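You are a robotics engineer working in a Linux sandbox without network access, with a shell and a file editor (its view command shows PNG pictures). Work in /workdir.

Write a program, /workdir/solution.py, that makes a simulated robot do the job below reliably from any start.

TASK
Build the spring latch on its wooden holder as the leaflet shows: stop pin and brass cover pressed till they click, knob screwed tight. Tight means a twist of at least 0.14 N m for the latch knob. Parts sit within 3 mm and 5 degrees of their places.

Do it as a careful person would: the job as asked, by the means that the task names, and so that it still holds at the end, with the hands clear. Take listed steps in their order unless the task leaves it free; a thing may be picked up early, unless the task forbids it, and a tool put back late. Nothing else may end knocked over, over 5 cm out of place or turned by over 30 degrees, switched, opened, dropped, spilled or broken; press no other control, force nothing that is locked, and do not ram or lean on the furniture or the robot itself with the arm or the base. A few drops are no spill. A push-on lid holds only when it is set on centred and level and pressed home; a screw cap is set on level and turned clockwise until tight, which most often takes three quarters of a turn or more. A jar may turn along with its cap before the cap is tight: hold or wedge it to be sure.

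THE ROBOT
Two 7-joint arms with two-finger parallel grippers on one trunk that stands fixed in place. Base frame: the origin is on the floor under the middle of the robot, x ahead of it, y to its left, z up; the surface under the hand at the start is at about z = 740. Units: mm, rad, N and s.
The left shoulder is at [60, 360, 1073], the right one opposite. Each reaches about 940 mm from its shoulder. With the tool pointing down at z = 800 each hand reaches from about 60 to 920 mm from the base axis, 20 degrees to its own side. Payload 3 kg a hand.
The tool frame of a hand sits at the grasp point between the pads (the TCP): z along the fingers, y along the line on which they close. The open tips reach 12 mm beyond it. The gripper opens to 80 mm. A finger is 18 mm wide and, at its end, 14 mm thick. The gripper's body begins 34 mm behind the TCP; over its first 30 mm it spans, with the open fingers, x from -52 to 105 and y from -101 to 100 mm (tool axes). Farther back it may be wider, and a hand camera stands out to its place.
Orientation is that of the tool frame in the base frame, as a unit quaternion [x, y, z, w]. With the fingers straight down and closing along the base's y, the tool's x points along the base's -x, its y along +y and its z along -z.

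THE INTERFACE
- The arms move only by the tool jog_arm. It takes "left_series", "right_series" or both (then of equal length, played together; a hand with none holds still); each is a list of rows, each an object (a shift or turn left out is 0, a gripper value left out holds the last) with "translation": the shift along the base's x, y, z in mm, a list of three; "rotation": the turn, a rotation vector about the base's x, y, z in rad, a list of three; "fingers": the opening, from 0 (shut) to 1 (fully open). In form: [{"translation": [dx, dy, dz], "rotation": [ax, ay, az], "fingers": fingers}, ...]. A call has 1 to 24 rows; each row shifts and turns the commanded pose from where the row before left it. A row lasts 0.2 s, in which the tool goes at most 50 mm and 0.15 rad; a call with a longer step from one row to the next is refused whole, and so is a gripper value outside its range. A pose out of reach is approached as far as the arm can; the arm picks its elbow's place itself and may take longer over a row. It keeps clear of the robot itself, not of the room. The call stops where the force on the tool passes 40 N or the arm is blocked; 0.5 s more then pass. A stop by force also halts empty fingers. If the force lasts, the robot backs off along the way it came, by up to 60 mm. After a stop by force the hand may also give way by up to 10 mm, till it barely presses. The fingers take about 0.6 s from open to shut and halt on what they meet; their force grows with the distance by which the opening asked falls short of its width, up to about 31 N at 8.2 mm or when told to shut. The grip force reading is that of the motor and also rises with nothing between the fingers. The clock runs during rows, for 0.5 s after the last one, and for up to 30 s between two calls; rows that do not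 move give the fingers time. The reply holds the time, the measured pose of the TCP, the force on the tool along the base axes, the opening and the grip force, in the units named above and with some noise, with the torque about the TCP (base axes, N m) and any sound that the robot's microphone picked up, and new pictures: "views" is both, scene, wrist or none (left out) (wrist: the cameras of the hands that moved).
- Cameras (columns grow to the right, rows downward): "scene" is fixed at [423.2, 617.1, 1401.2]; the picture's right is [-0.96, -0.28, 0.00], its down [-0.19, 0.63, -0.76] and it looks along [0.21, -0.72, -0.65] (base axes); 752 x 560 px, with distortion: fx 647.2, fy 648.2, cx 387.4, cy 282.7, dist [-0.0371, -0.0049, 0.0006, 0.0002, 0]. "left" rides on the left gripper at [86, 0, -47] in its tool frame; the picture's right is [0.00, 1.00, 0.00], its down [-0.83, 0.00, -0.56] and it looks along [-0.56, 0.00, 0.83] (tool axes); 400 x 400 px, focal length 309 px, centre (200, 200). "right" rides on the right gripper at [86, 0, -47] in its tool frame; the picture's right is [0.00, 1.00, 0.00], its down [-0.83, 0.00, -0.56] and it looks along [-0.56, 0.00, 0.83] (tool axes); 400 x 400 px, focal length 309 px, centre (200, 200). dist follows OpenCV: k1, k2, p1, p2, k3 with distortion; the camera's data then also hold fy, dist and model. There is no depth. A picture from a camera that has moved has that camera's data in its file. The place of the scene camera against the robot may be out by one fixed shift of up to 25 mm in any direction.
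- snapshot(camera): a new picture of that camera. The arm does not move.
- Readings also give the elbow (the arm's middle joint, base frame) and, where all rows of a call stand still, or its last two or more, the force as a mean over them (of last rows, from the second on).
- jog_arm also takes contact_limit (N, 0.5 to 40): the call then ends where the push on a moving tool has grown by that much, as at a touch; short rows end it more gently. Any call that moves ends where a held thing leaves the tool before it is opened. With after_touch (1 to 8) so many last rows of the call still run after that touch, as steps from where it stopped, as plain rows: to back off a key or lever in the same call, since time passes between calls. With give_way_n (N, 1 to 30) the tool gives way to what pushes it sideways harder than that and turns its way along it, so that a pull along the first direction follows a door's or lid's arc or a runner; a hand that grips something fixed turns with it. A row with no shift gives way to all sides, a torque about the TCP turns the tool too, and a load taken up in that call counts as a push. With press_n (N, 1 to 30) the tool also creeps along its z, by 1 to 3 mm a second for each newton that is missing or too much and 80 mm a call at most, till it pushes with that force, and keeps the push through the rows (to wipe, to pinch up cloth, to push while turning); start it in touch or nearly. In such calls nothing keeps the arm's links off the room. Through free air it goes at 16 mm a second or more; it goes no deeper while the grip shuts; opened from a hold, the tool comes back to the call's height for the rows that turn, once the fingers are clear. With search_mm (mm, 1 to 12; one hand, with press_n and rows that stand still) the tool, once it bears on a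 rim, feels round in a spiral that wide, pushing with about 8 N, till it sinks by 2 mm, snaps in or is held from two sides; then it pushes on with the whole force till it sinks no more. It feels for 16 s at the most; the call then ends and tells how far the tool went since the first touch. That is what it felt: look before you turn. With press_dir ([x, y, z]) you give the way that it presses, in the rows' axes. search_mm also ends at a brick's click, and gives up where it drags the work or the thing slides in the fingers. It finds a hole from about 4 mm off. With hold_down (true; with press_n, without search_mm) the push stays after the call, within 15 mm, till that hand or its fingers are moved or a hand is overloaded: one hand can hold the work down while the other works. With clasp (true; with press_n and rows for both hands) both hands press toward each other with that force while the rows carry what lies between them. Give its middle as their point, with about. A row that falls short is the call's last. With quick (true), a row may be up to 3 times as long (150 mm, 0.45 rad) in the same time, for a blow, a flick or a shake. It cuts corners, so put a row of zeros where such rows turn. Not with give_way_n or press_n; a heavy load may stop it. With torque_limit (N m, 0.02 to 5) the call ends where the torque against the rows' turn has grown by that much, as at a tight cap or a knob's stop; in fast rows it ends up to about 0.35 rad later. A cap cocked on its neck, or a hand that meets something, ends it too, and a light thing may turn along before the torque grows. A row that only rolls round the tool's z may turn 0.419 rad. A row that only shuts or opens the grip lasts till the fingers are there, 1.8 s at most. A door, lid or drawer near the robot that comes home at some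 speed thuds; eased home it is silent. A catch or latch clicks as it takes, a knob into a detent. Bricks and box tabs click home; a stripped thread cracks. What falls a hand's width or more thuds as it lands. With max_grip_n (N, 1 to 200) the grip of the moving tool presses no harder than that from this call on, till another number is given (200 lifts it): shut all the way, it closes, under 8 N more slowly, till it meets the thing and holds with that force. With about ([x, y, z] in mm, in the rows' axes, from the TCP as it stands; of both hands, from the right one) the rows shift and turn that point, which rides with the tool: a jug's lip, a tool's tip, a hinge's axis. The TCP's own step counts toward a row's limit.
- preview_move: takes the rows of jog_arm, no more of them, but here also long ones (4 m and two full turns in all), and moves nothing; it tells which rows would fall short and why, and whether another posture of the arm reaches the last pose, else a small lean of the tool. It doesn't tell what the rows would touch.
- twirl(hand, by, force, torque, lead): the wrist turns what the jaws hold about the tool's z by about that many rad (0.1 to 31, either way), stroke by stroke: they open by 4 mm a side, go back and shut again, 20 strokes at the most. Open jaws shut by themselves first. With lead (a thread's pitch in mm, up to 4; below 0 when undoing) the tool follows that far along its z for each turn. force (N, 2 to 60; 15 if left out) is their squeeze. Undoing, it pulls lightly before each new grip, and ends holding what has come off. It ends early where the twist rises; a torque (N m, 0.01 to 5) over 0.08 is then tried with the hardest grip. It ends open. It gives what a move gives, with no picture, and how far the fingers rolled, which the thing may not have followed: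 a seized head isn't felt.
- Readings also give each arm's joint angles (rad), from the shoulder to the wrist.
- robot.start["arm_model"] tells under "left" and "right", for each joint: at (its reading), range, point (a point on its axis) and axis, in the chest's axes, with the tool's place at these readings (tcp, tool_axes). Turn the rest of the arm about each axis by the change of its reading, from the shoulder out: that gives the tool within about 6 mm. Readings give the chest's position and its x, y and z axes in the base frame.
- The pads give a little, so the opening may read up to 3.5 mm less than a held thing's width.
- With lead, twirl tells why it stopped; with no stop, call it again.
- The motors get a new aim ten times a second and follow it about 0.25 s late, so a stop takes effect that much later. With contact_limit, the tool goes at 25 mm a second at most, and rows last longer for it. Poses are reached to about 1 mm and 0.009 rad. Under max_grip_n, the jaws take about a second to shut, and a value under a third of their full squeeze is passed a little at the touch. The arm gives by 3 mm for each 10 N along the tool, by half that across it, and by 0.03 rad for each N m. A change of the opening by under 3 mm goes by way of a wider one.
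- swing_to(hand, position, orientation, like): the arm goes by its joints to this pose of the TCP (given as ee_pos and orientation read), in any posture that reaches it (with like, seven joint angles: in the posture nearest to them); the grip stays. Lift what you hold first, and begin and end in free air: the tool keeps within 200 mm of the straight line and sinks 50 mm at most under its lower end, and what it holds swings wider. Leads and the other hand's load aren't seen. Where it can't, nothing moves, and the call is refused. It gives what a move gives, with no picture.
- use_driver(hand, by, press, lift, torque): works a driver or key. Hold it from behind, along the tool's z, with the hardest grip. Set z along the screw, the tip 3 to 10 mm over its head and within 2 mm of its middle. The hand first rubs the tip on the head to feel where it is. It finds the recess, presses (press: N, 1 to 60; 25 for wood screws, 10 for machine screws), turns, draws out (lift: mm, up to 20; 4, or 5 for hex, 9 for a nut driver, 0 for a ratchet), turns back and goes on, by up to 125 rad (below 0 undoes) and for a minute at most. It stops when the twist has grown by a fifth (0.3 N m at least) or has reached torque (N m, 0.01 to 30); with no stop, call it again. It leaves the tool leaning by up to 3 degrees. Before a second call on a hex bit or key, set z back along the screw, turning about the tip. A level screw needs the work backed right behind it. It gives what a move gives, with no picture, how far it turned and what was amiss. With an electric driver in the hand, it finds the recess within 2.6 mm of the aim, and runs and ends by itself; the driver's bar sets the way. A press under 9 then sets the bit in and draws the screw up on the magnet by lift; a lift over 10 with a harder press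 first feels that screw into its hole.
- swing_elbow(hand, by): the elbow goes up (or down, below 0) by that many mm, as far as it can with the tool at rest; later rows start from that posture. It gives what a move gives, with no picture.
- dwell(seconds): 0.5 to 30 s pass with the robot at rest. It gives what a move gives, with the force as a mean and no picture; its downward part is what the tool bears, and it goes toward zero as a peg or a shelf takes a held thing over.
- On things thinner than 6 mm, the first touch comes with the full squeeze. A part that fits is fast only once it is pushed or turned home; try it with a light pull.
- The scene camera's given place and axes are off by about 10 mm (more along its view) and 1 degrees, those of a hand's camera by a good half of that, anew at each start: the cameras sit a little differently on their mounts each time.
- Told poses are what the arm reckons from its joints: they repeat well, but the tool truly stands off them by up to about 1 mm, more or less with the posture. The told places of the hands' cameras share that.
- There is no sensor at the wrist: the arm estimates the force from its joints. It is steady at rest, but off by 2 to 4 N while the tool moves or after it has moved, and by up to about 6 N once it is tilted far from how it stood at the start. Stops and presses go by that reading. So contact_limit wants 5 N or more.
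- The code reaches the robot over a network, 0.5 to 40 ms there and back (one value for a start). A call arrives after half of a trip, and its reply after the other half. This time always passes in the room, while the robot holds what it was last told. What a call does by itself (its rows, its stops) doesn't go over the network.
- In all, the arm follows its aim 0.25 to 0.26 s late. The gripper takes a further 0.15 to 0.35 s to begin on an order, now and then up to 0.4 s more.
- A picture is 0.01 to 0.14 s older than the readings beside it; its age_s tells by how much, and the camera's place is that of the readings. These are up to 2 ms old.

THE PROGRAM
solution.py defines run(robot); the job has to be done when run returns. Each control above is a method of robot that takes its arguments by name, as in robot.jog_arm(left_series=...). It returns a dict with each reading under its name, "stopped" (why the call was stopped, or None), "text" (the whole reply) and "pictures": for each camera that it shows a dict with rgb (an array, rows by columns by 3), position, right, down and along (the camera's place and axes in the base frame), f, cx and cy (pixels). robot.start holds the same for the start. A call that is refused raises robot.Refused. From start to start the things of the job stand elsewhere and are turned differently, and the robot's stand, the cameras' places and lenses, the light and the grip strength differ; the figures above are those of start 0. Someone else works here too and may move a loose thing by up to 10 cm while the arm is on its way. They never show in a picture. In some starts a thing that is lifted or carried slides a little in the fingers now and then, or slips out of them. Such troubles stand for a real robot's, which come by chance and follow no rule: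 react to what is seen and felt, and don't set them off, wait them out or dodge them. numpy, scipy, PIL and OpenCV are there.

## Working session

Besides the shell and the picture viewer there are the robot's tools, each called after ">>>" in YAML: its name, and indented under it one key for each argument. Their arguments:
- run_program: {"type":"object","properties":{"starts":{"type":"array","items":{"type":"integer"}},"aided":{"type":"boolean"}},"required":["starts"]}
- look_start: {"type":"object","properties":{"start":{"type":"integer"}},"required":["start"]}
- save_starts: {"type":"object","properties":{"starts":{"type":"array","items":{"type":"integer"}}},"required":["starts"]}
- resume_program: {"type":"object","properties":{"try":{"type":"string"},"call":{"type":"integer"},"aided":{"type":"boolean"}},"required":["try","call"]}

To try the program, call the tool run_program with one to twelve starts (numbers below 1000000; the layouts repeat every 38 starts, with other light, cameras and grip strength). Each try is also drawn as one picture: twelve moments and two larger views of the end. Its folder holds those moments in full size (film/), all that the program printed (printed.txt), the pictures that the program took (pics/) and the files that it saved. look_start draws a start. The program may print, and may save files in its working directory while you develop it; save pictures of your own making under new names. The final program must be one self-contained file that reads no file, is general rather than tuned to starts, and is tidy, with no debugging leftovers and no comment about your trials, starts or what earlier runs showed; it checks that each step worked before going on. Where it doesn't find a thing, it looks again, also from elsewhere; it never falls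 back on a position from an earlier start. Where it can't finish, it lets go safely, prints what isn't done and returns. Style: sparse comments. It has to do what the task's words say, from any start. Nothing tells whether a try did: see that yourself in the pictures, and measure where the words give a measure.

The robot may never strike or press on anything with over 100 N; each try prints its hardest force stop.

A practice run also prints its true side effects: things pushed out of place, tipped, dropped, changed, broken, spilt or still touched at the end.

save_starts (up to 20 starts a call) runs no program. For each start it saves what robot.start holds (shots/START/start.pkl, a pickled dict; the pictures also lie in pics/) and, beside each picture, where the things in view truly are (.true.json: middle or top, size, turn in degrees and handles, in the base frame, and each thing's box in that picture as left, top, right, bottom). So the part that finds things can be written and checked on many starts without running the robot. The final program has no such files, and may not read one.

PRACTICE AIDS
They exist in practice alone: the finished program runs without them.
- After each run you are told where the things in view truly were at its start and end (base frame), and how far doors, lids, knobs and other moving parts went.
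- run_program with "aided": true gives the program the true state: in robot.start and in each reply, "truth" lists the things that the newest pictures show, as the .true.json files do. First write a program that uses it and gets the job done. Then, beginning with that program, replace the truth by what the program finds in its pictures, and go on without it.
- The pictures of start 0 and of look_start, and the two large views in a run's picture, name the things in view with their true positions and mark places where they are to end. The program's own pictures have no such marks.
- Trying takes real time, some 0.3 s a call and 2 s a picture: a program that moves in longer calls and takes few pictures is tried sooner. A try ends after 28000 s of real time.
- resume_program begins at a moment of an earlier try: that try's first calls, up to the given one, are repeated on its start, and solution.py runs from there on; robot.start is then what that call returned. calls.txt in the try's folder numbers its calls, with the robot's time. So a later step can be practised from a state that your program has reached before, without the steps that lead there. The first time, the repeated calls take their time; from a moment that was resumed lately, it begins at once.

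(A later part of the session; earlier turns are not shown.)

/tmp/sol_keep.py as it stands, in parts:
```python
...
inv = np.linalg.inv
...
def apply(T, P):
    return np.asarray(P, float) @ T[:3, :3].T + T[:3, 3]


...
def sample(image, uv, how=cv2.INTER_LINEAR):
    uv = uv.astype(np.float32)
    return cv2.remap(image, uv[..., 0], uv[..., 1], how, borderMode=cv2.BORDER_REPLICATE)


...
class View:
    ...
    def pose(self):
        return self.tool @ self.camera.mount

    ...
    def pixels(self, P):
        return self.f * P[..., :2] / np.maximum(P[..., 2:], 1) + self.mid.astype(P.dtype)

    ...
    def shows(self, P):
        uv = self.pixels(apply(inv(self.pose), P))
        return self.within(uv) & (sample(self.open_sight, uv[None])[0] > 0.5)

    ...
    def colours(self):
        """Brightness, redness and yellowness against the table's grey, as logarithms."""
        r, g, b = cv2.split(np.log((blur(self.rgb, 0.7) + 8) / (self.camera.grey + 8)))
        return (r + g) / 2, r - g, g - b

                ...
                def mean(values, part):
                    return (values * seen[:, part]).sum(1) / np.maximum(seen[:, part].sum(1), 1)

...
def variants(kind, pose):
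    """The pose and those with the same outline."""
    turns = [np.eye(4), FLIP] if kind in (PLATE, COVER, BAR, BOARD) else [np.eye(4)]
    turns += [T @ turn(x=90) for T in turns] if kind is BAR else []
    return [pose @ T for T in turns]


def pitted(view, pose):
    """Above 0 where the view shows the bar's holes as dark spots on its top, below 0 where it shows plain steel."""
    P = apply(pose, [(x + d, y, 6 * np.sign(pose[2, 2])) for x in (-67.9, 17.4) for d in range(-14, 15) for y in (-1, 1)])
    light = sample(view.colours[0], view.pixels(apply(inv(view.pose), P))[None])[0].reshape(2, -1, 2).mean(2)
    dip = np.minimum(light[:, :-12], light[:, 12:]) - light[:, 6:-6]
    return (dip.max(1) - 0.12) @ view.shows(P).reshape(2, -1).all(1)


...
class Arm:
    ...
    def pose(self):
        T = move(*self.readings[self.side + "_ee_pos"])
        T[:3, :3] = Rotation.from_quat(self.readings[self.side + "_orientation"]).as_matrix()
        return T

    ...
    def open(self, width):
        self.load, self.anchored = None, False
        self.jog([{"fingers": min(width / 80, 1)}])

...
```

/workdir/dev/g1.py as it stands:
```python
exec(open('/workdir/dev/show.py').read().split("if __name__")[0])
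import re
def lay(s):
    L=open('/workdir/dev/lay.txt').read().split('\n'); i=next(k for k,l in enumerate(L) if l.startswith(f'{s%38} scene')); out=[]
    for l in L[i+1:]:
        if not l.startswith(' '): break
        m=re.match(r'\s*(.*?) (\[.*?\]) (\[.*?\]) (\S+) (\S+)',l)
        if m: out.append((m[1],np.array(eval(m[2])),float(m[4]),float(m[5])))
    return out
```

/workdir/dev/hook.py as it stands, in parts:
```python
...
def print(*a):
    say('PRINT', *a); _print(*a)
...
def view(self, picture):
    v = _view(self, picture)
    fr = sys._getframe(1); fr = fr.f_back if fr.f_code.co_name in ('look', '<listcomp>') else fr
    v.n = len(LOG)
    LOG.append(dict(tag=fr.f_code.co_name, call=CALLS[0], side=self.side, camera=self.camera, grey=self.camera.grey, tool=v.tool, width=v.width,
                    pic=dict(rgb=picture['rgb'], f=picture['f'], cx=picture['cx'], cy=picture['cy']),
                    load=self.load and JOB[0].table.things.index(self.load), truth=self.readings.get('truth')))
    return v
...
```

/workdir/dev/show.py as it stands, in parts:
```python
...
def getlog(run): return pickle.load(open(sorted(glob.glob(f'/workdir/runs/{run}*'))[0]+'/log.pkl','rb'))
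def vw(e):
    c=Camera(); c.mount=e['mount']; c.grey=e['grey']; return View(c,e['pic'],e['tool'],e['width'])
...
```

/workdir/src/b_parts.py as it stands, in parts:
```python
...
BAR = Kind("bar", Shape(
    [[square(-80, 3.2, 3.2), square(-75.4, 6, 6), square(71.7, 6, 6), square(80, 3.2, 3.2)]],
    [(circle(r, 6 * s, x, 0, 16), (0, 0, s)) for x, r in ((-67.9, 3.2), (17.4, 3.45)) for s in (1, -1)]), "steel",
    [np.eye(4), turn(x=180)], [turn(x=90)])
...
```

```bash
cd /workdir; sed -n 115,235p src/g_job.py
```

```text
    def fit_load(arm, view, in_hand):
        return inv(view.tool) @ fit(arm.load.shape, view.tool @ in_hand, [view], (1, 0.5, 1, 0.5, 3, 1), (6, 4, 3, 2), axes=view.tool)

    def note_load(self, arm, thing, in_hand, taken_at):
        view = arm.look()
        arm.load, arm.grip_width, arm.in_hand, arm.taken_at = thing, arm.width, in_hand, taken_at
        arm.as_seen = self.fit_load(arm, view, in_hand)
        arm.as_gripped = view, arm.as_seen, in_hand

    def see_load(self, arm, view):
        """Follows the load's sliding in the fingers, by how its picture has changed since it was gripped."""
        def clearest(view, options, handicaps):
            return options[np.argmax([support(thing.shape, view.tool @ T, view)[0] for T in options] - np.array(handicaps))]

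        thing, (first, at_first, in_hand) = arm.load, arm.as_gripped
        slides = np.vstack([shifted(turn(y=a), x=(6, 1.5), z=(7.5, 1.5)) for a in range(-16, 17, 4)]) @ arm.as_seen
        score, _ = view.match(thing.shape, view.tool @ slides, 3, thing.kind.material)
        options = [arm.as_seen] + [self.fit_load(arm, view, start) for start in (arm.as_seen, slides[score.argmax()])]
        arm.as_seen = clearest(view, options, (0, 0.04, 0.1))
        at_first = clearest(first, [at_first, self.fit_load(arm, first, arm.as_seen)], (0, 0.02))
        arm.in_hand = arm.as_seen @ inv(at_first) @ in_hand
        thing.pose = view.tool @ arm.in_hand

    def see_work(self, view, base):
        """Refits the holder with all that is on it, then the thing that the next part goes onto."""
        def refit(thing, start, spread):
            others = self.others(thing)
            pose = fit(thing.shape, start, [view], spread, (6, 4, 3, 2), others)
            share, length = support(thing.shape, pose, view, others)
            return pose if share > 0.5 and length > 40 else thing.pose

        if base.placed:
            change = refit(self.holder, self.holder.pose, (1.5, 1.5, 0.5, 0.01, 0.01, 0.5)) @ inv(self.holder.pose)
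            for thing in self.table.things:
                if thing.placed:
                    thing.pose = change @ thing.pose
        if base is not self.holder:
            free = base.kind is BAR and not any(arm.anchored for arm in self.arms)
            start = slid(base.shape, base.pose, view, self.others(base), 8) if free else base.pose
            base.pose = refit(base, start, (1, 1, 0.02, 0.01, 0.01, 0.5))

    def hover(self, arm, base, place, heights):
        """Brings the load over its place on the base by sight; returns the tool's pose for that place."""
        self.go(arm, move(z=heights[0]) @ base.pose @ place @ inv(arm.in_hand))
        for height in heights[1:] + heights[-1:]:
            view = arm.look()
            self.see_load(arm, view)
            self.see_work(view, base)
            leave = base.pose @ place @ inv(arm.in_hand)
            arm.follow([move(z=height) @ leave], 12)
        arm.settle(move(z=heights[-1]) @ leave)
        return leave

    def lower(self, arm, leave, rim=2.2):
        """Lowers the load into its place, feeling round if it stays on a rim; tells how far above the place it ends."""
        arm.feel(move(z=-1.5) @ leave, 2)
        if arm.pose[2, 3] > leave[2, 3] + rim:
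            arm.press(9, search_mm=2)
        return arm.pose[2, 3] - leave[2, 3]

    def release(self, arm):
        thing = arm.load
        thing.pose = arm.pose @ arm.in_hand
        arm.open(arm.grip_width + 6)
        arm.rise(30, 10)

    def put_down(self, arm, pose):
        """Sets the load down at a pose on the table or the board."""
        thing = arm.load
        self.go(arm, move(z=20) @ pose @ inv(arm.in_hand))
        self.see_load(arm, arm.look())
        leave = pose @ inv(arm.in_hand)
        arm.feel(move(z=max(-1.5, TABLE + 1 - lowest(hand(arm.width), leave))) @ leave, 2.5, 6)
        self.release(arm)
        may_fall = thing.kind in TUMBLERS or lowest(thing.shape, pose) > TABLE + 1 or any(map(thing.kind.askew, (pose, arm.taken_at)))
        thing.pose, thing.sure = pose, not may_fall

    def plan_relay(self, here, rests, goals):
        """A way to a free spot on the table: if possible, one from which the thing gets to one of the goals."""
        thing, options = here.thing, []
        for pose in self.free_spots(thing, rests) if here.possible else ():
            there = self.holds(thing, pose)
            if here.plans(there, 0):
                if not goals or any(there.plans(goal, 0) for goal in goals):
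                    options.insert(0, there)
                    break
                if norm(pose[:3, 3] - thing.pose[:3, 3]) > 40 or thing.pose[2, 2] < -0.5 and thing.kind in TUMBLERS:
                    options.append(there)
        return self.choose_among(here, options[:4])

    def shift(self, thing, *goals):
        """Moves the thing to be out of the way or to be gripped anew. A leaning hand can stand it up on the board only."""
        kind, board, here = thing.kind, self.kit[0], self.holds(thing, thing.pose)
        tumbled, stands = max((thing.pose @ kind.twins)[:, 2, 2]) < (0.99 if kind.axis else 0.7), []
        rests = [kind.resting(turn(y=tilt)) for tilt in PUT_TILTS.get(kind, ())] or kind.rests
        if (kind is KNOB or tumbled) and kind in STANDS and board.sure:
            stands = [self.holds(thing, pose) for pose in board.pose @ STANDS[kind] if norm(pose - thing.pose) > 9]
        elif tumbled and kind is COVER:
            stands = [self.holds(thing, pose) for pose in itertools.islice(self.free_spots(thing, rests[:1]), 24)]
        plan = self.choose_among(here, stands) or self.plan_relay(here, rests, (*goals, *stands) if tumbled else goals)
        if plan and self.take(thing, plan):
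            arm, pose = plan.arm, plan.leave @ inv(plan.grip)
            if kind is KNOB and lowest(thing.shape, pose) > TABLE + 5:
                place = inv(board.pose) @ pose
                if self.lower(arm, self.hover(arm, board, place, (30, 10)), 3) > 3:
                    raise Setback("the knob didn't go into its board")
                self.release(arm)
                thing.pose, thing.known = board.pose @ place, True
            else:
                self.put_down(arm, pose)
        return bool(plan)

    def hand_over(self, bar):
        """Rights a bar that lies on its side: the right hand takes it from the left one by its other pair of faces."""
        left, right = self.arms
        side_up, grip = MEETING @ turn(x=90), move(62) @ FLIP @ DOWN @ turn(y=-12) @ move(z=-7)
        goals = [self.holds(bar, side_up @ T, only=left, keep_out=[(RIGHT_SIDE, move(z=-40) @ MEETING)]) for T in (np.eye(4), FLIP)]
        plan = self.choose_among(self.holds(bar, bar.pose), goals)
        spot = next((pose for pose in self.free_spots(bar, BAR.rests[:1])
                     if right.strain(pose @ grip) < 2.5 and self.table.room(right, pose @ grip, 24, bar) > 5), None)
        if not plan or spot is None:
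```

```bash
cd /workdir; cat dev/st.py dev/show.py dev/hook.py; grep -n "v4[3-8]" runs/047_start35/log.txt | head -20 | cut -c1-200
```

```text
exec(open('/workdir/dev/g1.py').read())
class Rb: start={'chest position':[0,0,1073],'arm_model':{'left':{'point':[[60,360,0]]},'right':{'point':[[60,-360,0]]}}}
def job(run,n):
    R=getlog(run)['states'][n]; J=Job(Rb)
    for t,(_,p,s,pl) in zip(J.table.things,R['things']): t.pose,t.sure,t.placed=p,s,pl
    J.tape,J.leaflet=R['tape'],R['leaflet']; J.table.walls=[(LEAFLET.shape,J.leaflet),(NEIGHBOUR,move(J.holder.pose[0,3],J.tape,TABLE))]; J.table.bounds=R['bounds']
    return J
# usage: show.py RUN "[indices]" cols scale [plain] [crop]
exec(open('/workdir/dev/lib.py').read())
import os
KINDS={k.name:k for k in (HOLDER,PLATE,GUIDE,SPRING,BAR,PIN,COVER,KNOB,BOARD)}
def getlog(run): return pickle.load(open(sorted(glob.glob(f'/workdir/runs/{run}*'))[0]+'/log.pkl','rb'))
def vw(e):
    c=Camera(); c.mount=e['mount']; c.grey=e['grey']; return View(c,e['pic'],e['tool'],e['width'])
def overlay(v,things,sc,crop=None,plain=False):
    im=cv2.resize(gam(np.clip(v.rgb,0,255)[:,:,::-1],.7),None,fx=sc,fy=sc,interpolation=cv2.INTER_CUBIC)
    T=[(KINDS[n].shape,p) for n,p,s,pl in things if p is not None]
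    for i,(sh,p) in enumerate([] if plain else T):
        P=v.edges(sh,p,2,v.blockers(T[:i]+T[i+1:]))[0]
        for u in v.pixels(P): cv2.circle(im,tuple(np.round(((u+.5)*sc-.5)*16).astype(int).tolist()),8,[(0,0,255),(0,255,0),(255,0,255),(255,128,0)][i%4],-1,cv2.LINE_AA,4)
    return im if crop is None else im[int(crop[0]*sc):int(crop[1]*sc),int(crop[2]*sc):int(crop[3]*sc)]
if __name__=='__main__' and sys.argv[0].endswith('show.py'):
    if os.path.exists('/workdir/dev/v.png'): os.remove('/workdir/dev/v.png')
    L=getlog(sys.argv[1])['log']; sel=eval(sys.argv[2]); idx=[i for i,e in enumerate(L) if e['tag']==sel] if isinstance(sel,str) else list(sel)
    crop=next((eval(a) for a in sys.argv[5:] if a[0]=='('),None)
    mont([overlay(vw(L[i]),L[i]['things'],float(sys.argv[4]),crop,'plain' in sys.argv) for i in idx],int(sys.argv[3]),'/workdir/dev/v.png',1,[f"{i} {L[i]['tag']} {L[i]['side'][0]}" for i in idx])


# ===== development hook =====
import pickle, base64, time, traceback, sys
np.set_printoptions(suppress=True, precision=1, linewidth=220, legacy='1.25')
LOG = []; JOB = [None]; CALLS = [0]; OUT = []
_print = print
def say(*a):
    OUT.append(' '.join(str(x) for x in a))
def print(*a):
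    say('PRINT', *a); _print(*a)
def d6(a, b):
    T = inv(a) @ b
    return np.r_[T[:3, 3], rotvec(T)]
def state():
    return [(t.kind.name, None if t.pose is None else t.pose.copy(), t.sure, t.placed) for t in JOB[0].table.things]
def flush():
    for e in LOG:
        if 'things' not in e:
            e['things'] = state(); e['mount'] = e.pop('camera').mount.copy()
class Spy:
    def __init__(s, r): s.r = r; s.start = r.start; s.Refused = r.Refused
    def __getattr__(s, name):
        f = getattr(s.r, name)
        def call(**k):
            flush()
            try:
                o = f(**k)
            except s.r.Refused as e:
                say('   REFUSED', name, e); raise
            finally:
                CALLS[0] += 1
            if name != 'preview_move':
                side = k.get('hand') or ('left' if 'left_series' in k else 'right')
                opt = {a[:6]: b for a, b in k.items() if not a.endswith('series') and a not in ('views', 'press_dir', 'hand')}
                extra = {a: b for a, b in o.items() if not a.startswith(('left', 'right', 'chest', 'stopped')) and a not in ('stops so far', 'text', 'pictures', 'clock', 'stopped', 'truth', 'arm_model')}
                if opt or extra or o['stopped']:
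                    J = JOB[0]; H = J.holder.pose if J.holder.sure else np.eye(4)
                    say(f'      #{CALLS[0]} {name[:5]} {side[0]}', opt, apply(inv(H), o[side + '_ee_pos']), 'F', H[:3, :3].T @ o[side + '_force'], 'w', o[side + '_width'], ('T%.2f' % o[side + '_wrist_torque'][2] if 'torque' in opt else ''), extra or '', (o['stopped'] or '').split('):')[-1][:30])
            elif 'fall short' in o['text']: say('      preview:', o['text'][:200].replace('\n', ' '))
            if o.get('truth'): s.truth = o['truth']
            return o
        return call
_view = Arm.view
def view(self, picture):
    v = _view(self, picture)
    fr = sys._getframe(1); fr = fr.f_back if fr.f_code.co_name in ('look', '<listcomp>') else fr
    v.n = len(LOG)
    LOG.append(dict(tag=fr.f_code.co_name, call=CALLS[0], side=self.side, camera=self.camera, grey=self.camera.grey, tool=v.tool, width=v.width,
                    pic=dict(rgb=picture['rgb'], f=picture['f'], cx=picture['cx'], cy=picture['cy']),
                    load=self.load and JOB[0].table.things.index(self.load), truth=self.readings.get('truth')))
    return v
Arm.view = view
def watch(cls, name, after, before=lambda *a, **k: None):
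    if not hasattr(cls, name): return
    f = getattr(cls, name)
    def g(*a, **k):
        b = None
        try: b = before(*a, **k)
        except Exception as e: say('HOOKERR', name, e)
        r = f(*a, **k)
        try: after(b, r, *a, **k)
        except Exception as e: say('HOOKERR', name, e)
        return r
    setattr(cls, name, g)
_init = Setback.__init__
def _sb(self, *a): say('  SETBACK', f'#{CALLS[0]}', *a); _init(self, *a)
Setback.__init__ = _sb
exec(WATCH)
_attempt = Job.attempt; STEP = [-1]; STATES = {}
def attempt(self, step):
    STEP[0] += 1; n = STEP[0]
    if RESUME and n < RESUME['n']: return
    def logged():
        say(f'== step {n} at call {CALLS[0]} clock {self.readings["clock"]}', *[np.array(self.readings[s + '_joint angles'][:3]) for s in ('left', 'right')])
        st = dict(n=n, call=CALLS[0], things=state(), cams=[(a.camera.mount.copy(), a.camera.grey) for a in self.arms], tape=self.tape, leaflet=self.leaflet,
                     start={k: self.robot.start[k] for k in ('arm_model', 'chest position', 'left_joint angles', 'right_joint angles')}, bounds=self.table.bounds)
        STATES[next(k for k in range(n, 999, 10) if k not in STATES)] = st
        if n > LAST: raise SystemExit
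        step()
    t = time.process_time(); _attempt(self, logged); say(f'   cpu {time.process_time() - t:.0f}')
Job.attempt = attempt
_jinit = Job.__init__
def jinit(self, robot):
    _jinit(self, robot); JOB[0] = self
    if RESUME:
        R = RESUME; CALLS[0] = R['call']
        for t, (_, p, s, pl) in zip(self.table.things, R['things']): t.pose, t.sure, t.placed = p, s, pl
        for a, (m, g) in zip(self.arms, R['cams']): a.camera.mount, a.camera.grey = m, g
        self.tape, self.leaflet = R['tape'], R['leaflet']
        robot.start.update({'left_joint angles': [0.215, 0.058, 0.106, 2.002, -0.007, 1.082, 0.325], 'right_joint angles': [0.122, -0.206, 0.119, 2.292, 0.028, 1.056, 0.225]})
        self.table.walls = [(LEAFLET.shape, self.leaflet), (NEIGHBOUR, move(self.holder.pose[0, 3], self.tape, TABLE))]
        self.table.bounds = R.get('bounds', (np.array([450., -250]), np.array([800., 300])))
Job.__init__ = jinit
_run = run
def run(robot):
    spy = Spy(robot)
    if RESUME: spy.start = {**RESUME['start'], **robot.start}
    try:
        _run(spy)
    except SystemExit:
        pass
    except BaseException:
        say(traceback.format_exc()[-700:]); _print(traceback.format_exc()[-100:])
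    flush(); say(f'== end call {CALLS[0]} clock {JOB[0].readings["clock"]} cpu {time.process_time():.0f}')
    pickle.dump(dict(log=LOG, states=STATES), open('log.pkl', 'wb')); open('log.txt', 'w').write('\n'.join(OUT) + '\n')
69:    v45 load moved [ 0.  0.  0.  0. -0.  0.] rate 0.34
70:    v45 holder moved [-1.3  0.6  0.2 -0. ] base [-2.7  0.6  0.2  0.1] sup 0.90 0.92
71:    v46 load moved [ 0.  0. -0.  0.  0.  0.] rate 0.24
78:    v47 holder moved [ 0.6  0.1  0.3 -0.1] base [ 0.7  0.1  0.3 -0. ] sup 0.90 0.77
79:  VERIFY v47 bar [ 0.6  0.4 -0.3  2.   0.6 -0.3] sup 0.58 279
```

```bash
cd /workdir; python - <<'E'
exec(open('dev/show.py').read().split("if __name__")[0])
L=getlog('047_start35')['log']
print([(i,e['tag']) for i,e in enumerate(L[:60]) if i>38 or e['tag']=='survey'])
E
python dev/show.py 047_start35 "[42,43,44,45,46,47]" 3 1.3 plain
```

```text
[(0, 'survey'), (1, 'survey'), (2, 'survey'), (3, 'survey'), (4, 'survey'), (5, 'survey'), (6, 'survey'), (7, 'survey'), (39, 'hover'), (40, 'hover'), (41, 'verify'), (42, 'reach'), (43, 'reach'), (44, 'note_load'), (45, 'hover'), (46, 'hover'), (47, 'verify'), (48, 'reach'), (49, 'reach'), (50, 'note_load'), (51, 'set_pin'), (52, 'steady'), (53, 'hover'), (54, 'hover'), (55, 'hover'), (56, 'hover'), (57, 'hover'), (58, 'hover'), (59, 'put_down')]
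```

View /workdir/dev/v.png

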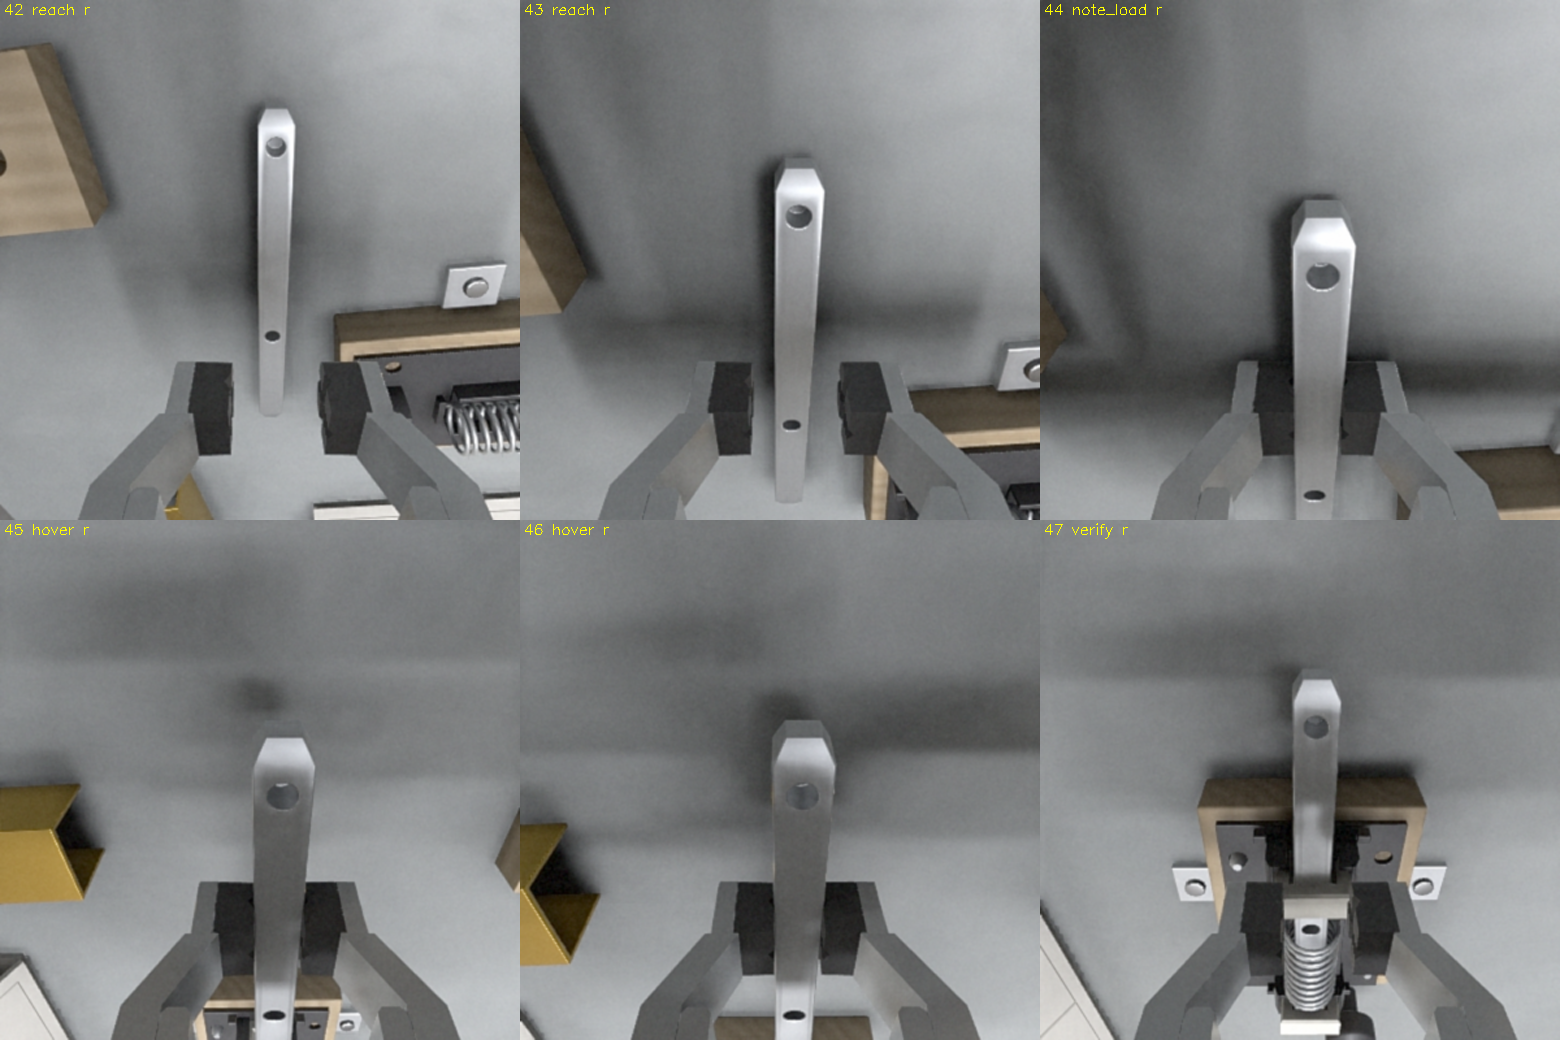

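```bash
cd /workdir; python - <<'E'
exec(open('dev/show.py').read().split("if __name__")[0])
np.set_printoptions(precision=2,suppress=True,linewidth=200)
L=getlog('047_start35')['log']
def prof(view,pose):
    P = apply(pose, [(x + d, y, 6 * np.sign(pose[2, 2])) for x in (-67.9, 17.4) for d in range(-14, 15) for y in (-1, 1)])
    light = sample(view.colours[0], view.pixels(apply(inv(view.pose), P))[None])[0].reshape(2, -1, 2).mean(2)
    dip = np.minimum(light[:, :-12], light[:, 12:]) - light[:, 6:-6]
    return dip.max(1), view.shows(P).reshape(2, -1).all(1)
for i in (0,1,2,3,4,5,6,7,42,43,44,47):
    v=vw(L[i]); 
    p=[t for t in L[max(i,9)]['things'] if t[0]=='bar'][0][1]
    print(i,[ (prof(v,q),round(pitted(v,q),2)) for q in variants(BAR,p)[:2]])
E
cat src/b_parts.py | sed -n 1,160p
```

```text
# ---------------------------------------------------------------- the things

UP = (0, 0, 1)
DOWN = turn(y=180)
ALONG_X = turn(y=90)
ACROSS = turn(z=90)
FLIP = turn(z=180)


class Kind:
    """A sort of thing: its shape, what it is made of, its turns onto itself, the ways it can lie, its axis if round."""

    def __init__(self, name, shape, material, twins=(np.eye(4),), rests=(), axis=None):
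        self.name, self.shape, self.material, self.axis = name, shape, material, axis
        self.twins = [turn(**{axis: a}) @ T for a in range(0, 360, 15) for T in twins] if axis else list(twins)
        self.rests, self.grips, self.pinches = [self.resting(R) for R in (np.eye(4), *rests)], [], []
        self.screen = shape

    def resting(self, R):
        corners = apply(R, self.shape.corners)
        return move(*-apply(R, self.shape.centre)[:2], -corners[:, 2].min()) @ R

    def yaws(self, rest, step):
        period = next((a for a in (15, 90, 180) if self.alike(rest, turn(z=a) @ rest)), 360)
        return np.arange(0, period, step)

    def tip(self, pose):
        """The least turn (degrees) that makes the thing lie in one of its ways."""
        ups = np.array([pose[:3, :3] @ (rest @ twin)[2, :3] for rest in self.rests for twin in self.twins])
        up = ups[ups[:, 2].argmax()]
        return unit(np.cross(up, UP)) * np.degrees(np.arccos(min(up[2], 1)))

    def askew(self, pose):
        return self.axis != "z" and norm(self.tip(pose)) > 2

    def alike(self, a, b, degrees=1.0):
        return any(norm(rotvec(inv(a @ twin) @ b)) < degrees for twin in self.twins)

    def hold(self, spot, width, leans, turned=np.eye(4), cost=0.0, depths=(0, 4, 7.5), edges=(0, 4.5, -4.5), lifts=True):
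        """Adds grips (cost, tool in the thing's frame, width) on a spot: from above, closing along y, or turned from that."""
        sides = (0,) if self.alike(np.eye(4), FLIP) else (0, 180)
        for side, lean, depth, edge in itertools.product(sides, leans, depths, edges):
            tool = move(*spot) @ turned @ turn(z=side) @ DOWN @ turn(y=lean) @ move(edge, 0, -depth)
            (self.grips if lifts else self.pinches).append((cost + 0.1 * depth + 0.1 * abs(edge), tool, width))


def both(*angles):
    return angles + tuple(-a for a in angles)


def post_rings():
    return [level(33.7, 50.3, 13.5, y, z) for y, z in ((16.4, 3), (16.4, 15.1), (14.5, 18.8))]


HOLDER = Kind("wooden holder", Shape(
    [box(-59.6, 59.6, -41.9, 41.9, 0, 18.2)]
    + [lathe([(3, 18.2), (3, 23), (1.5, 27.3)], s * 38, s * 28, 16) for s in (1, -1)]
    + mirrored([box(-11.5, 11.5, 41.9, 63.6, 0, 3), lathe([(4.5, 3), (4.5, 5.9)], 0, 54.2, 16)], xs=(1,))), "wood",
    [np.eye(4), FLIP])
PLATE = Kind("plate", Shape(
    [box(-55, 55, -35, 35, 0, 3), box(-29.7, 11, -11.9, 11.9, 3, 4.7), box(14.7, 17.3, -7.9, 7.9, 3, 7.5)]
    + mirrored([box(-29.7, 11, 11.9, 14.1, 3, 10.8)], xs=(1,))
    + mirrored([post_rings(), box(33.7, 35.55, 9.1, 13.5, 3, 18.8), box(48.5, 50.3, 9.1, 13.5, 3, 18.8),
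                box(50.8, 53.9, 16.5, 20.9, 3, 7.9)]),
    [(circle(3.65, 3, x, y, 16), UP) for x in (38, -38) for y in (28, -28)]), "dark")
GUIDE = Kind("guide", Shape(
    [[square(-6, 12.1, 12.1), square(-5, 13, 13), square(5, 13, 13), square(6, 12.1, 12.1)]],
    [(square(s * 6, 8.1, 8.1), (s, 0, 0)) for s in (1, -1)], step=1.5), "nylon",
    [turn(x=a) @ F for a in (0, 90, 180, 270) for F in (np.eye(4), FLIP)], [ALONG_X])
SPRING = Kind("spring", Shape([apply(ALONG_X, lathe([(11, -23), (11, 23)]))], step=1.5), "coils",
              [np.eye(4), FLIP], [ALONG_X], "x")
BAR = Kind("bar", Shape(
    [[square(-80, 3.2, 3.2), square(-75.4, 6, 6), square(71.7, 6, 6), square(80, 3.2, 3.2)]],
    [(circle(r, 6 * s, x, 0, 16), (0, 0, s)) for x, r in ((-67.9, 3.2), (17.4, 3.45)) for s in (1, -1)]), "steel",
    [np.eye(4), turn(x=180)], [turn(x=90)])
PIN = Kind("stop pin", Shape([lathe([(6.9, 6.2), (6.9, 18.4), (5.4, 20)]), lathe([(1.7, 0), (2.55, 1.5), (2.55, 6.2)], n=16)],
                             step=1), "brass", rests=[ALONG_X, turn(y=180)], axis="z")
COVER = Kind("cover", Shape(
    [box(-50, 50, -18.8, 18.8, 26, 28)] + mirrored([box(-50, 50, 16.8, 18.8, 0, 26)], xs=(1,)),
    [(level(-4.2, 33.8, -7.2, 7.2, 27 + s), (0, 0, s)) for s in (1, -1)]), "brass",
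    rests=[ALONG_X, turn(y=-90), turn(x=90), turn(x=-90), turn(x=180)])
KNOB = Kind("knob", Shape([lathe([(5.9, 20.1), (13.8, 24.3), (13.8, 34.6), (9, 38.6), (0.5, 40)], n=32),
                           lathe([(5.9, 5.9), (5.9, 20.1)]), lathe([(0.5, 0), (2.7, 1.8), (2.7, 5.9)], n=16)],
                          step=1, creases=False), "dark", rests=[turn(y=66), ALONG_X, turn(y=178)], axis="z")
BOARD = Kind("knob board", Shape([box(-50, 50, -28, 28, 0, 18)],
                                 [(circle(6.7, 18, -24.2), UP), (circle(3.45, 18, 26.1), UP)]), "wood")
LEAFLET = Kind("leaflet", Shape([[level(-210, 210, 0, 3, 0), level(-210, 210, 135, 138, 265)]], step=6), "paper")
NEIGHBOUR = Shape([box(-330, 115, 46, 300, 0, 32), box(-330, 115, 61, 300, 0, 44),
                   [level(158, 350, 108, 300, 0), level(288, 350, 108, 300, 265)]], step=10)
WORK_ROOM = Shape([box(-100, 100, -75, 75, 0, 60), box(0, 235, -35, 35, 0, 60)], step=10)
LEFT_SIDE = Shape([[level(-400, 15, -300, 300, 60), level(-400, 75, -300, 300, 400)]], step=30)
RIGHT_SIDE = Shape([box(0, 400, -300, 300, 60, 400)], step=30)
TUMBLERS = (PIN, KNOB)
PUT_TILTS = {GUIDE: (0, 14, 90), PIN: (0, 90, 105, 118), KNOB: (0, 66, 90, 105, 118)}
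SOCKET = move(26.1, 0, 12.1)
STANDS = {KNOB: [SOCKET], PIN: [move(0, y, 18) for y in (0, 14, -14)]}
MEETING = move(520, 0, 930)
BAR_PLACE, PIN_PLACE, KNOB_PLACE = move(5.2, 0, 16), move(-67.9, 0, -0.2), move(17.4, 0, 0.1)
COVER.screen = Shape([box(-50, -4.2, -18.8, 18.8, 26, 28), box(33.8, 50, -18.8, 18.8, 26, 28)]
                     + mirrored([box(-50, 50, 7.2, 18.8, 26, 28), COVER.shape.solids[1]], xs=(1,)))

LEANS = (0,) + both(12, 22, 32)
STEEP = LEANS + both(40, 45, 51, 90)
ANY = STEEP + both(66, 78, 105, 120, 135, 143, 150, 165) + (180,)
SKEWS = [turn(x=x) @ turn(z=z) for x in (0, 8, -8, 16, -16) for z in (0, 90) + both(15, 30, 50, 70)]
PLATE.hold((-2, 0, 8.3), 28.3, LEANS, depths=(7.5, 9))
for x in (42, -42):
    PLATE.hold((x, 0, 11), 32.6, LEANS, cost=4, depths=(4, 7.5))
    for y in (13, -13):
        PLATE.hold((x, y, 16), 16.6, LEANS, turned=ACROSS, cost=2, depths=(7.5,), lifts=False)
for z, cost in ((8.5, 0), (11, 1.5), (13, 3)):
    GUIDE.hold((0, 0, z), 25.5, STEEP, cost=cost, depths=(7.5,))
    GUIDE.hold((0, 0, z), 11.7, STEEP, turned=ACROSS, cost=cost + 0.6, depths=(7.5,))
GUIDE.hold((0, 0, 0), 25.5, both(12, 22, 32, 40, 45), cost=4, depths=(10.5, 13.5), edges=(0, 3, -3))
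SPRING.hold((0, 0, 0), 21.6, STEEP, depths=(8.5,))
for x in (12, -12):
    SPRING.hold((x, 0, 0), 21.6, LEANS, cost=2, depths=(8.5,))
SPRING.hold((0, 0, 0), 45.5, STEEP, turned=ACROSS, cost=3, depths=(4, 7.5))
BAR.hold((0, 0, 0), 11.8, LEANS, cost=1, depths=(7.5, 9))
for x in (0, 25, -25, 60, -60):
    BAR.hold((x, 0, 0), 11.8, LEANS[:5], turned=turn(x=90), cost=abs(x) / 20, depths=(7.5,), edges=(0,))
for x, cost in ((60, 0), (30, 1.5), (-30, 1.5), (-60, 2)):
    BAR.hold((x, 0, 0), 11.8, (0,) + (both(12, 22) if abs(x) < 60 else both(12)), cost=cost, depths=(6.5, 7.5), edges=(0,))
    BAR.hold((x, 0, 0), 11.8, LEANS, cost=cost, depths=(7.5, 9), lifts=False)
for x in (0, 18, -18, 36, -36):
    COVER.hold((x, 0, 20), 37.5, LEANS, cost=abs(x) / 18)
    COVER.hold((x, 0, 8), 37.5, LEANS, turned=DOWN, cost=abs(x) / 18, depths=(4,))
    for s in (1, -1):
        COVER.hold((x, 13 * s, 14), 28, LEANS, turned=turn(x=-90 * s), cost=abs(x) / 18, depths=(4,))
for s in (1, -1):
    end = {"leans": (0,) + both(45, 52), "turned": turn(y=90 * s), "cost": 3, "depths": (4, 7.5), "edges": (0,)}
    COVER.hold((36 * s, 0, 14), 37.5, **end)
    for y in (11, -11):
        COVER.hold((36 * s, y, 14), 28, **dict(end, turned=end["turned"] @ ACROSS))
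PIN.hold((0, 0, 13), 13.5, ANY)
PIN.hold((0, 0, 13.5), 13.5, LEANS[1:] + both(40, 43, 46, 90, 134, 140), cost=0.5, depths=(9,))
KNOB.hold((0, 0, 29.3), 27.6, ANY)


@lru_cache(maxsize=None)
def hand(width):
    """The room that the gripper takes up, in the tool frame."""
    w = width / 2
    finger = [box(-8.8, 8.8, w, w + 14.3, -6, 12.3),
              [level(-9, 9, w + a, w + b, z) for a, b, z in ((8, 15, -6), (12, 27, -21), (12, 27, -36))]]
    return Shape(mirrored(finger, xs=(1,)) + [box(-33, 33, -101, 101, -110, -35), box(-53, 0, -50, 50, -200, -43),
                                               box(0, 99, -45, 45, -120, -48), box(0, 53, -50, 50, -200, -120)], step=4)


@lru_cache(maxsize=None)
def fingers(width):
    """Both fingers in the tool frame."""
    def finger(near, far):
        return [level(-x, x, width / 2 + a, width / 2 + b, z) for x, a, b, z in zip((6.1, 8.8, 8.8), near, far, (11.7, 9, -5.7))]

    pad, back = finger((0, 0, 0), (9.3, 9.1, 8.1)), finger((9.3, 9.1, 8.1), (13.6, 13.8, 14.6))
    shank = [back[-1]] + [level(-8.8, 8.8, width / 2 + 15, width / 2 + 26, z) for z in (-20.8, -36)]
    return Shape(mirrored([pad, back, shank[:2], shank[1:]], xs=(1,)), step=1.5)Traceback (most recent call last):
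  File "<stdin>", line 12, in <module>
  File "<string>", line 673, in variants
ValueError: matmul: Input operand 0 does not have enough dimensions (has 0, gufunc core with signature (n?,k),(k,m?)->(n?,m?) requires 1)
```

```bash
cd /workdir; python - <<'E'
exec(open('dev/show.py').read().split("if __name__")[0])
np.set_printoptions(precision=2,suppress=True,linewidth=200)
L=getlog('047_start35')['log']
def prof(view,pose):
    P = apply(pose, [(x + d, y, 6 * np.sign(pose[2, 2])) for x in (-67.9, 17.4) for d in range(-14, 15) for y in (-1, 1)])
    light = sample(view.colours[0], view.pixels(apply(inv(view.pose), P))[None])[0].reshape(2, -1, 2).mean(2)
    dip = np.minimum(light[:, :-12], light[:, 12:]) - light[:, 6:-6]
    return dip.max(1), view.shows(P).reshape(2, -1).all(1)
for i in (0,1,2,3,4,5,6,7,42,43,44,47):
    v=vw(L[i]); 
    p=[t for t in L[max(i,41)]['things'] if t[0]=='bar'][0][1]
    print(i,p[:3,3],[ (prof(v,q),round(pitted(v,q),2)) for q in variants(BAR,p)[:2]])
E
python dev/show.py 047_start35 "[42,43,44]" 3 1.3; grep -h "take bar" runs/04[0-7]*/log.txt | sed 's/  */ /g' | cut -c1-90 | head -60
```

```text
0 [684.91 -60.95 746.  ] [((array([0.01, 0.23], dtype=float32), array([False, False])), np.float32(0.0)), ((array([-0.01,  0.03], dtype=float32), array([False, False])), np.float32(0.0))]
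1 [684.91 -60.95 746.  ] [((array([-0.01, -0.02], dtype=float32), array([ True,  True])), np.float32(-0.27)), ((array([0.  , 0.06], dtype=float32), array([ True,  True])), np.float32(-0.17))]
2 [684.91 -60.95 746.  ] [((array([0.13, 0.2 ], dtype=float32), array([False,  True])), np.float32(0.08)), ((array([-0.01, -0.01], dtype=float32), array([ True,  True])), np.float32(-0.25))]
3 [684.91 -60.95 746.  ] [((array([0.01, 0.02], dtype=float32), array([ True,  True])), np.float32(-0.21)), ((array([ 0.01, -0.  ], dtype=float32), array([False,  True])), np.float32(-0.12))]
4 [684.91 -60.95 746.  ] [((array([0.02, 0.62], dtype=float32), array([ True,  True])), np.float32(0.39)), ((array([ 0.01, -0.03], dtype=float32), array([False,  True])), np.float32(-0.15))]
5 [684.91 -60.95 746.  ] [((array([-0.  ,  0.01], dtype=float32), array([False, False])), np.float32(0.0)), ((array([0.04, 0.01], dtype=float32), array([False, False])), np.float32(0.0))]
6 [684.91 -60.95 746.  ] [((array([0.01, 0.22], dtype=float32), array([False, False])), np.float32(0.0)), ((array([0.  , 0.01], dtype=float32), array([False, False])), np.float32(0.0))]
7 [684.91 -60.95 746.  ] [((array([0.01, 0.68], dtype=float32), array([ True,  True])), np.float32(0.46)), ((array([ 0.  , -0.03], dtype=float32), array([False,  True])), np.float32(-0.15))]
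42 [680.59 -60.43 745.99] [((array([0.01, 1.3 ], dtype=float32), array([ True,  True])), np.float32(1.07)), ((array([0.01, 0.01], dtype=float32), array([ True,  True])), np.float32(-0.23))]
43 [680.49 -60.5  745.98] [((array([-0.  ,  1.34], dtype=float32), array([False,  True])), np.float32(1.22)), ((array([0.03, 0.01], dtype=float32), array([ True,  True])), np.float32(-0.2))]
44 [680.49 -60.5  745.98] [((array([0.  , 1.35], dtype=float32), array([False,  True])), np.float32(1.23)), ((array([ 0.04, -0.  ], dtype=float32), array([ True, False])), np.float32(-0.08))]
47 [705.6   26.67 774.56] [((array([0.  , 1.62], dtype=float32), array([False,  True])), np.float32(1.5)), ((array([0.07, 0.17], dtype=float32), array([ True,  True])), np.float32(0.0))]
 take bar True moved [ 0.7 -0.1 -0.1 -0.1] rates [0.86, 0.89]
 take bar True moved [ 0.1 -0.2 -0.1 0.1] rates [0.82, 0.92]
 take bar False moved [ -0. 0. 0.2 -180. ] rates [0.77]
 take bar False moved [-1.5 0. 0.3 -0.1] rates [0.96]
 take bar False moved [ 0.7 -0.3 -0. 127.3] rates [0.87]
 take bar True moved [0.5 0.1 0.1 0. ] rates [0.75, 0.65]
 take bar True moved [ 2.5 1. -0.1 0.1] rates [0.83, 0.85]
 take bar True moved [-2.1 0.6 -0.3 -0. ] rates [0.83, 0.8]
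 take bar True moved [-0.6 -0.7 -0.1 0.4] rates [0.83, 0.63]
 take bar True moved [-0.5 -0.3 -0. -0. ] rates [0.82, 0.66]
 take bar True moved [-1.1 0. -0.2 -0. ] rates [0.87, 0.73]
 take bar False moved [0.9 0. 0.2 0. ] rates [0.88, 0.83]
 take bar False moved [-1.1 -0.2 -0. -0. ] rates [0.83]
 take bar False moved [1. 0. 0.2 0.1] rates [0.89, 0.89]
 take bar False moved [-1. 0. -0. -0.1] rates [0.83]
 take bar False moved [ 1. 0. -0.1 -0. ] rates [0.9, 0.84]
 take bar False moved [-1.1 0.1 -0. -0. ] rates [0.83]
 take bar False moved [ 1. 0. -0.1 0.1] rates [0.89, 0.88]
 take bar False moved [-0.8 -0. -0. -0.1] rates [0.83]
 take bar False moved [1. 0. 0. 0.1] rates [0.9, 0.89]
 take bar False moved [-1.4 -0. -0. -0.1] rates [0.83]
 take bar False moved [ 1.5 0. -0. 0.1] rates [0.9, 0.91]
 take bar False moved [-1.3 -0.1 -0. -0.1] rates [0.83]
 take bar False moved [ 1.2 0. -0. 0. ] rates [0.87, 0.85]
 take bar False moved [-1. -0. -0. -0.1] rates [0.83]
 take bar False moved [0.8 0. 0.1 0. ] rates [0.88]
 take bar False moved [-0.8 -0. -0. 0. ] rates [0.83]
 take bar False moved [ 1. 0. -0.1 -0. ] rates [0.89]
 take bar False moved [-1.1 0. -0. -0. ] rates [0.85]
 take bar False moved [ 1. 0. -0.1 -0. ] rates [0.88, 0.88]
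 take bar False moved [-1.2 0.3 -0. 0. ] rates [0.83]
 take bar True moved [ 1.3 0. -0.2 -0. ] rates [0.9, 0.87]
 take bar False moved [0.5 0.1 0.1 0.1] rates [0.86, 0.93]
 take bar False moved [-0.5 -0.2 -0. -0.1] rates [0.84]
 take bar False moved [0.6 0.1 0.3 0.1] rates [0.85, 0.92]
 take bar False moved [-0.4 -0.6 -0. -0.1] rates [0.84]
 take bar False moved [0.4 0.1 0.5 0.1] rates [0.84, 0.86]
 take bar False moved [-0.4 -0.2 -0. -0.1] rates [0.85]
 take bar True moved [0.5 0.1 0.1 0. ] rates [0.86, 0.93]
 take bar True moved [ 0.2 -0.1 -0. -0. ] rates [0.86, 0.92]
 take bar True moved [-0.8 -0.1 -0.1 0. ] rates [0.8, 0.91]
 take bar True moved [-1.2 -0. -0.1 0.1] rates [0.87, 0.92]
 take bar True moved [ 0.1 -0.1 -0. 0.1] rates [0.84, 0.89]
 take bar True moved [-2.7 -0.1 -0. -0.1] rates [0.83, 0.66]
 take bar True moved [ 0. -0.2 -0.1 0. ] rates [0.83, 0.83]
 take bar True moved [-0.7 1.4 -0.1 -0.3] rates [0.9, 0.92]
 take bar True moved [-0.3 0.1 -0. -0.2] rates [0.8, 0.69]
 take bar True moved [-1.7 -0.4 -0. -0.2] rates [0.88, 0.85]
 take bar True moved [-0.3 -0.5 -0. -0.1] rates [0.88, 0.85]
 take bar True moved [-0.8 -0.2 0. -0. ] rates [0.83, 0.9]
 take bar True moved [ 0. -0. -0. -0.] rates [0.79, 0.88]
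 take bar False moved [0. 0. 0. 0.] rates [0.01]
 take bar True moved [-0.4 1. 0. -0.3] rates [0.89, 0.91]
 take bar True moved [ 0. 0.1 -0. 0. ] rates [0.84, 0.87]
 take bar True moved [ 0.1 -0.3 -0.1 0. ] rates [0.79, 0.79]
 take bar True moved [-0.3 0.7 -0.1 0.2] rates [0.72, 0.86]
 take bar True moved [-0.3 -0.3 -0. 0. ] rates [0.86, 0.77]
 take bar True moved [-0.1 -0.3 -0. -0.1] rates [0.91, 0.86]
 take bar True moved [-0.9 -0.1 -0.1 -0.1] rates [0.83, 0.83]
 take bar True moved [-0.1 -0.1 -0.1 0.1] rates [0.83, 0.7]
```

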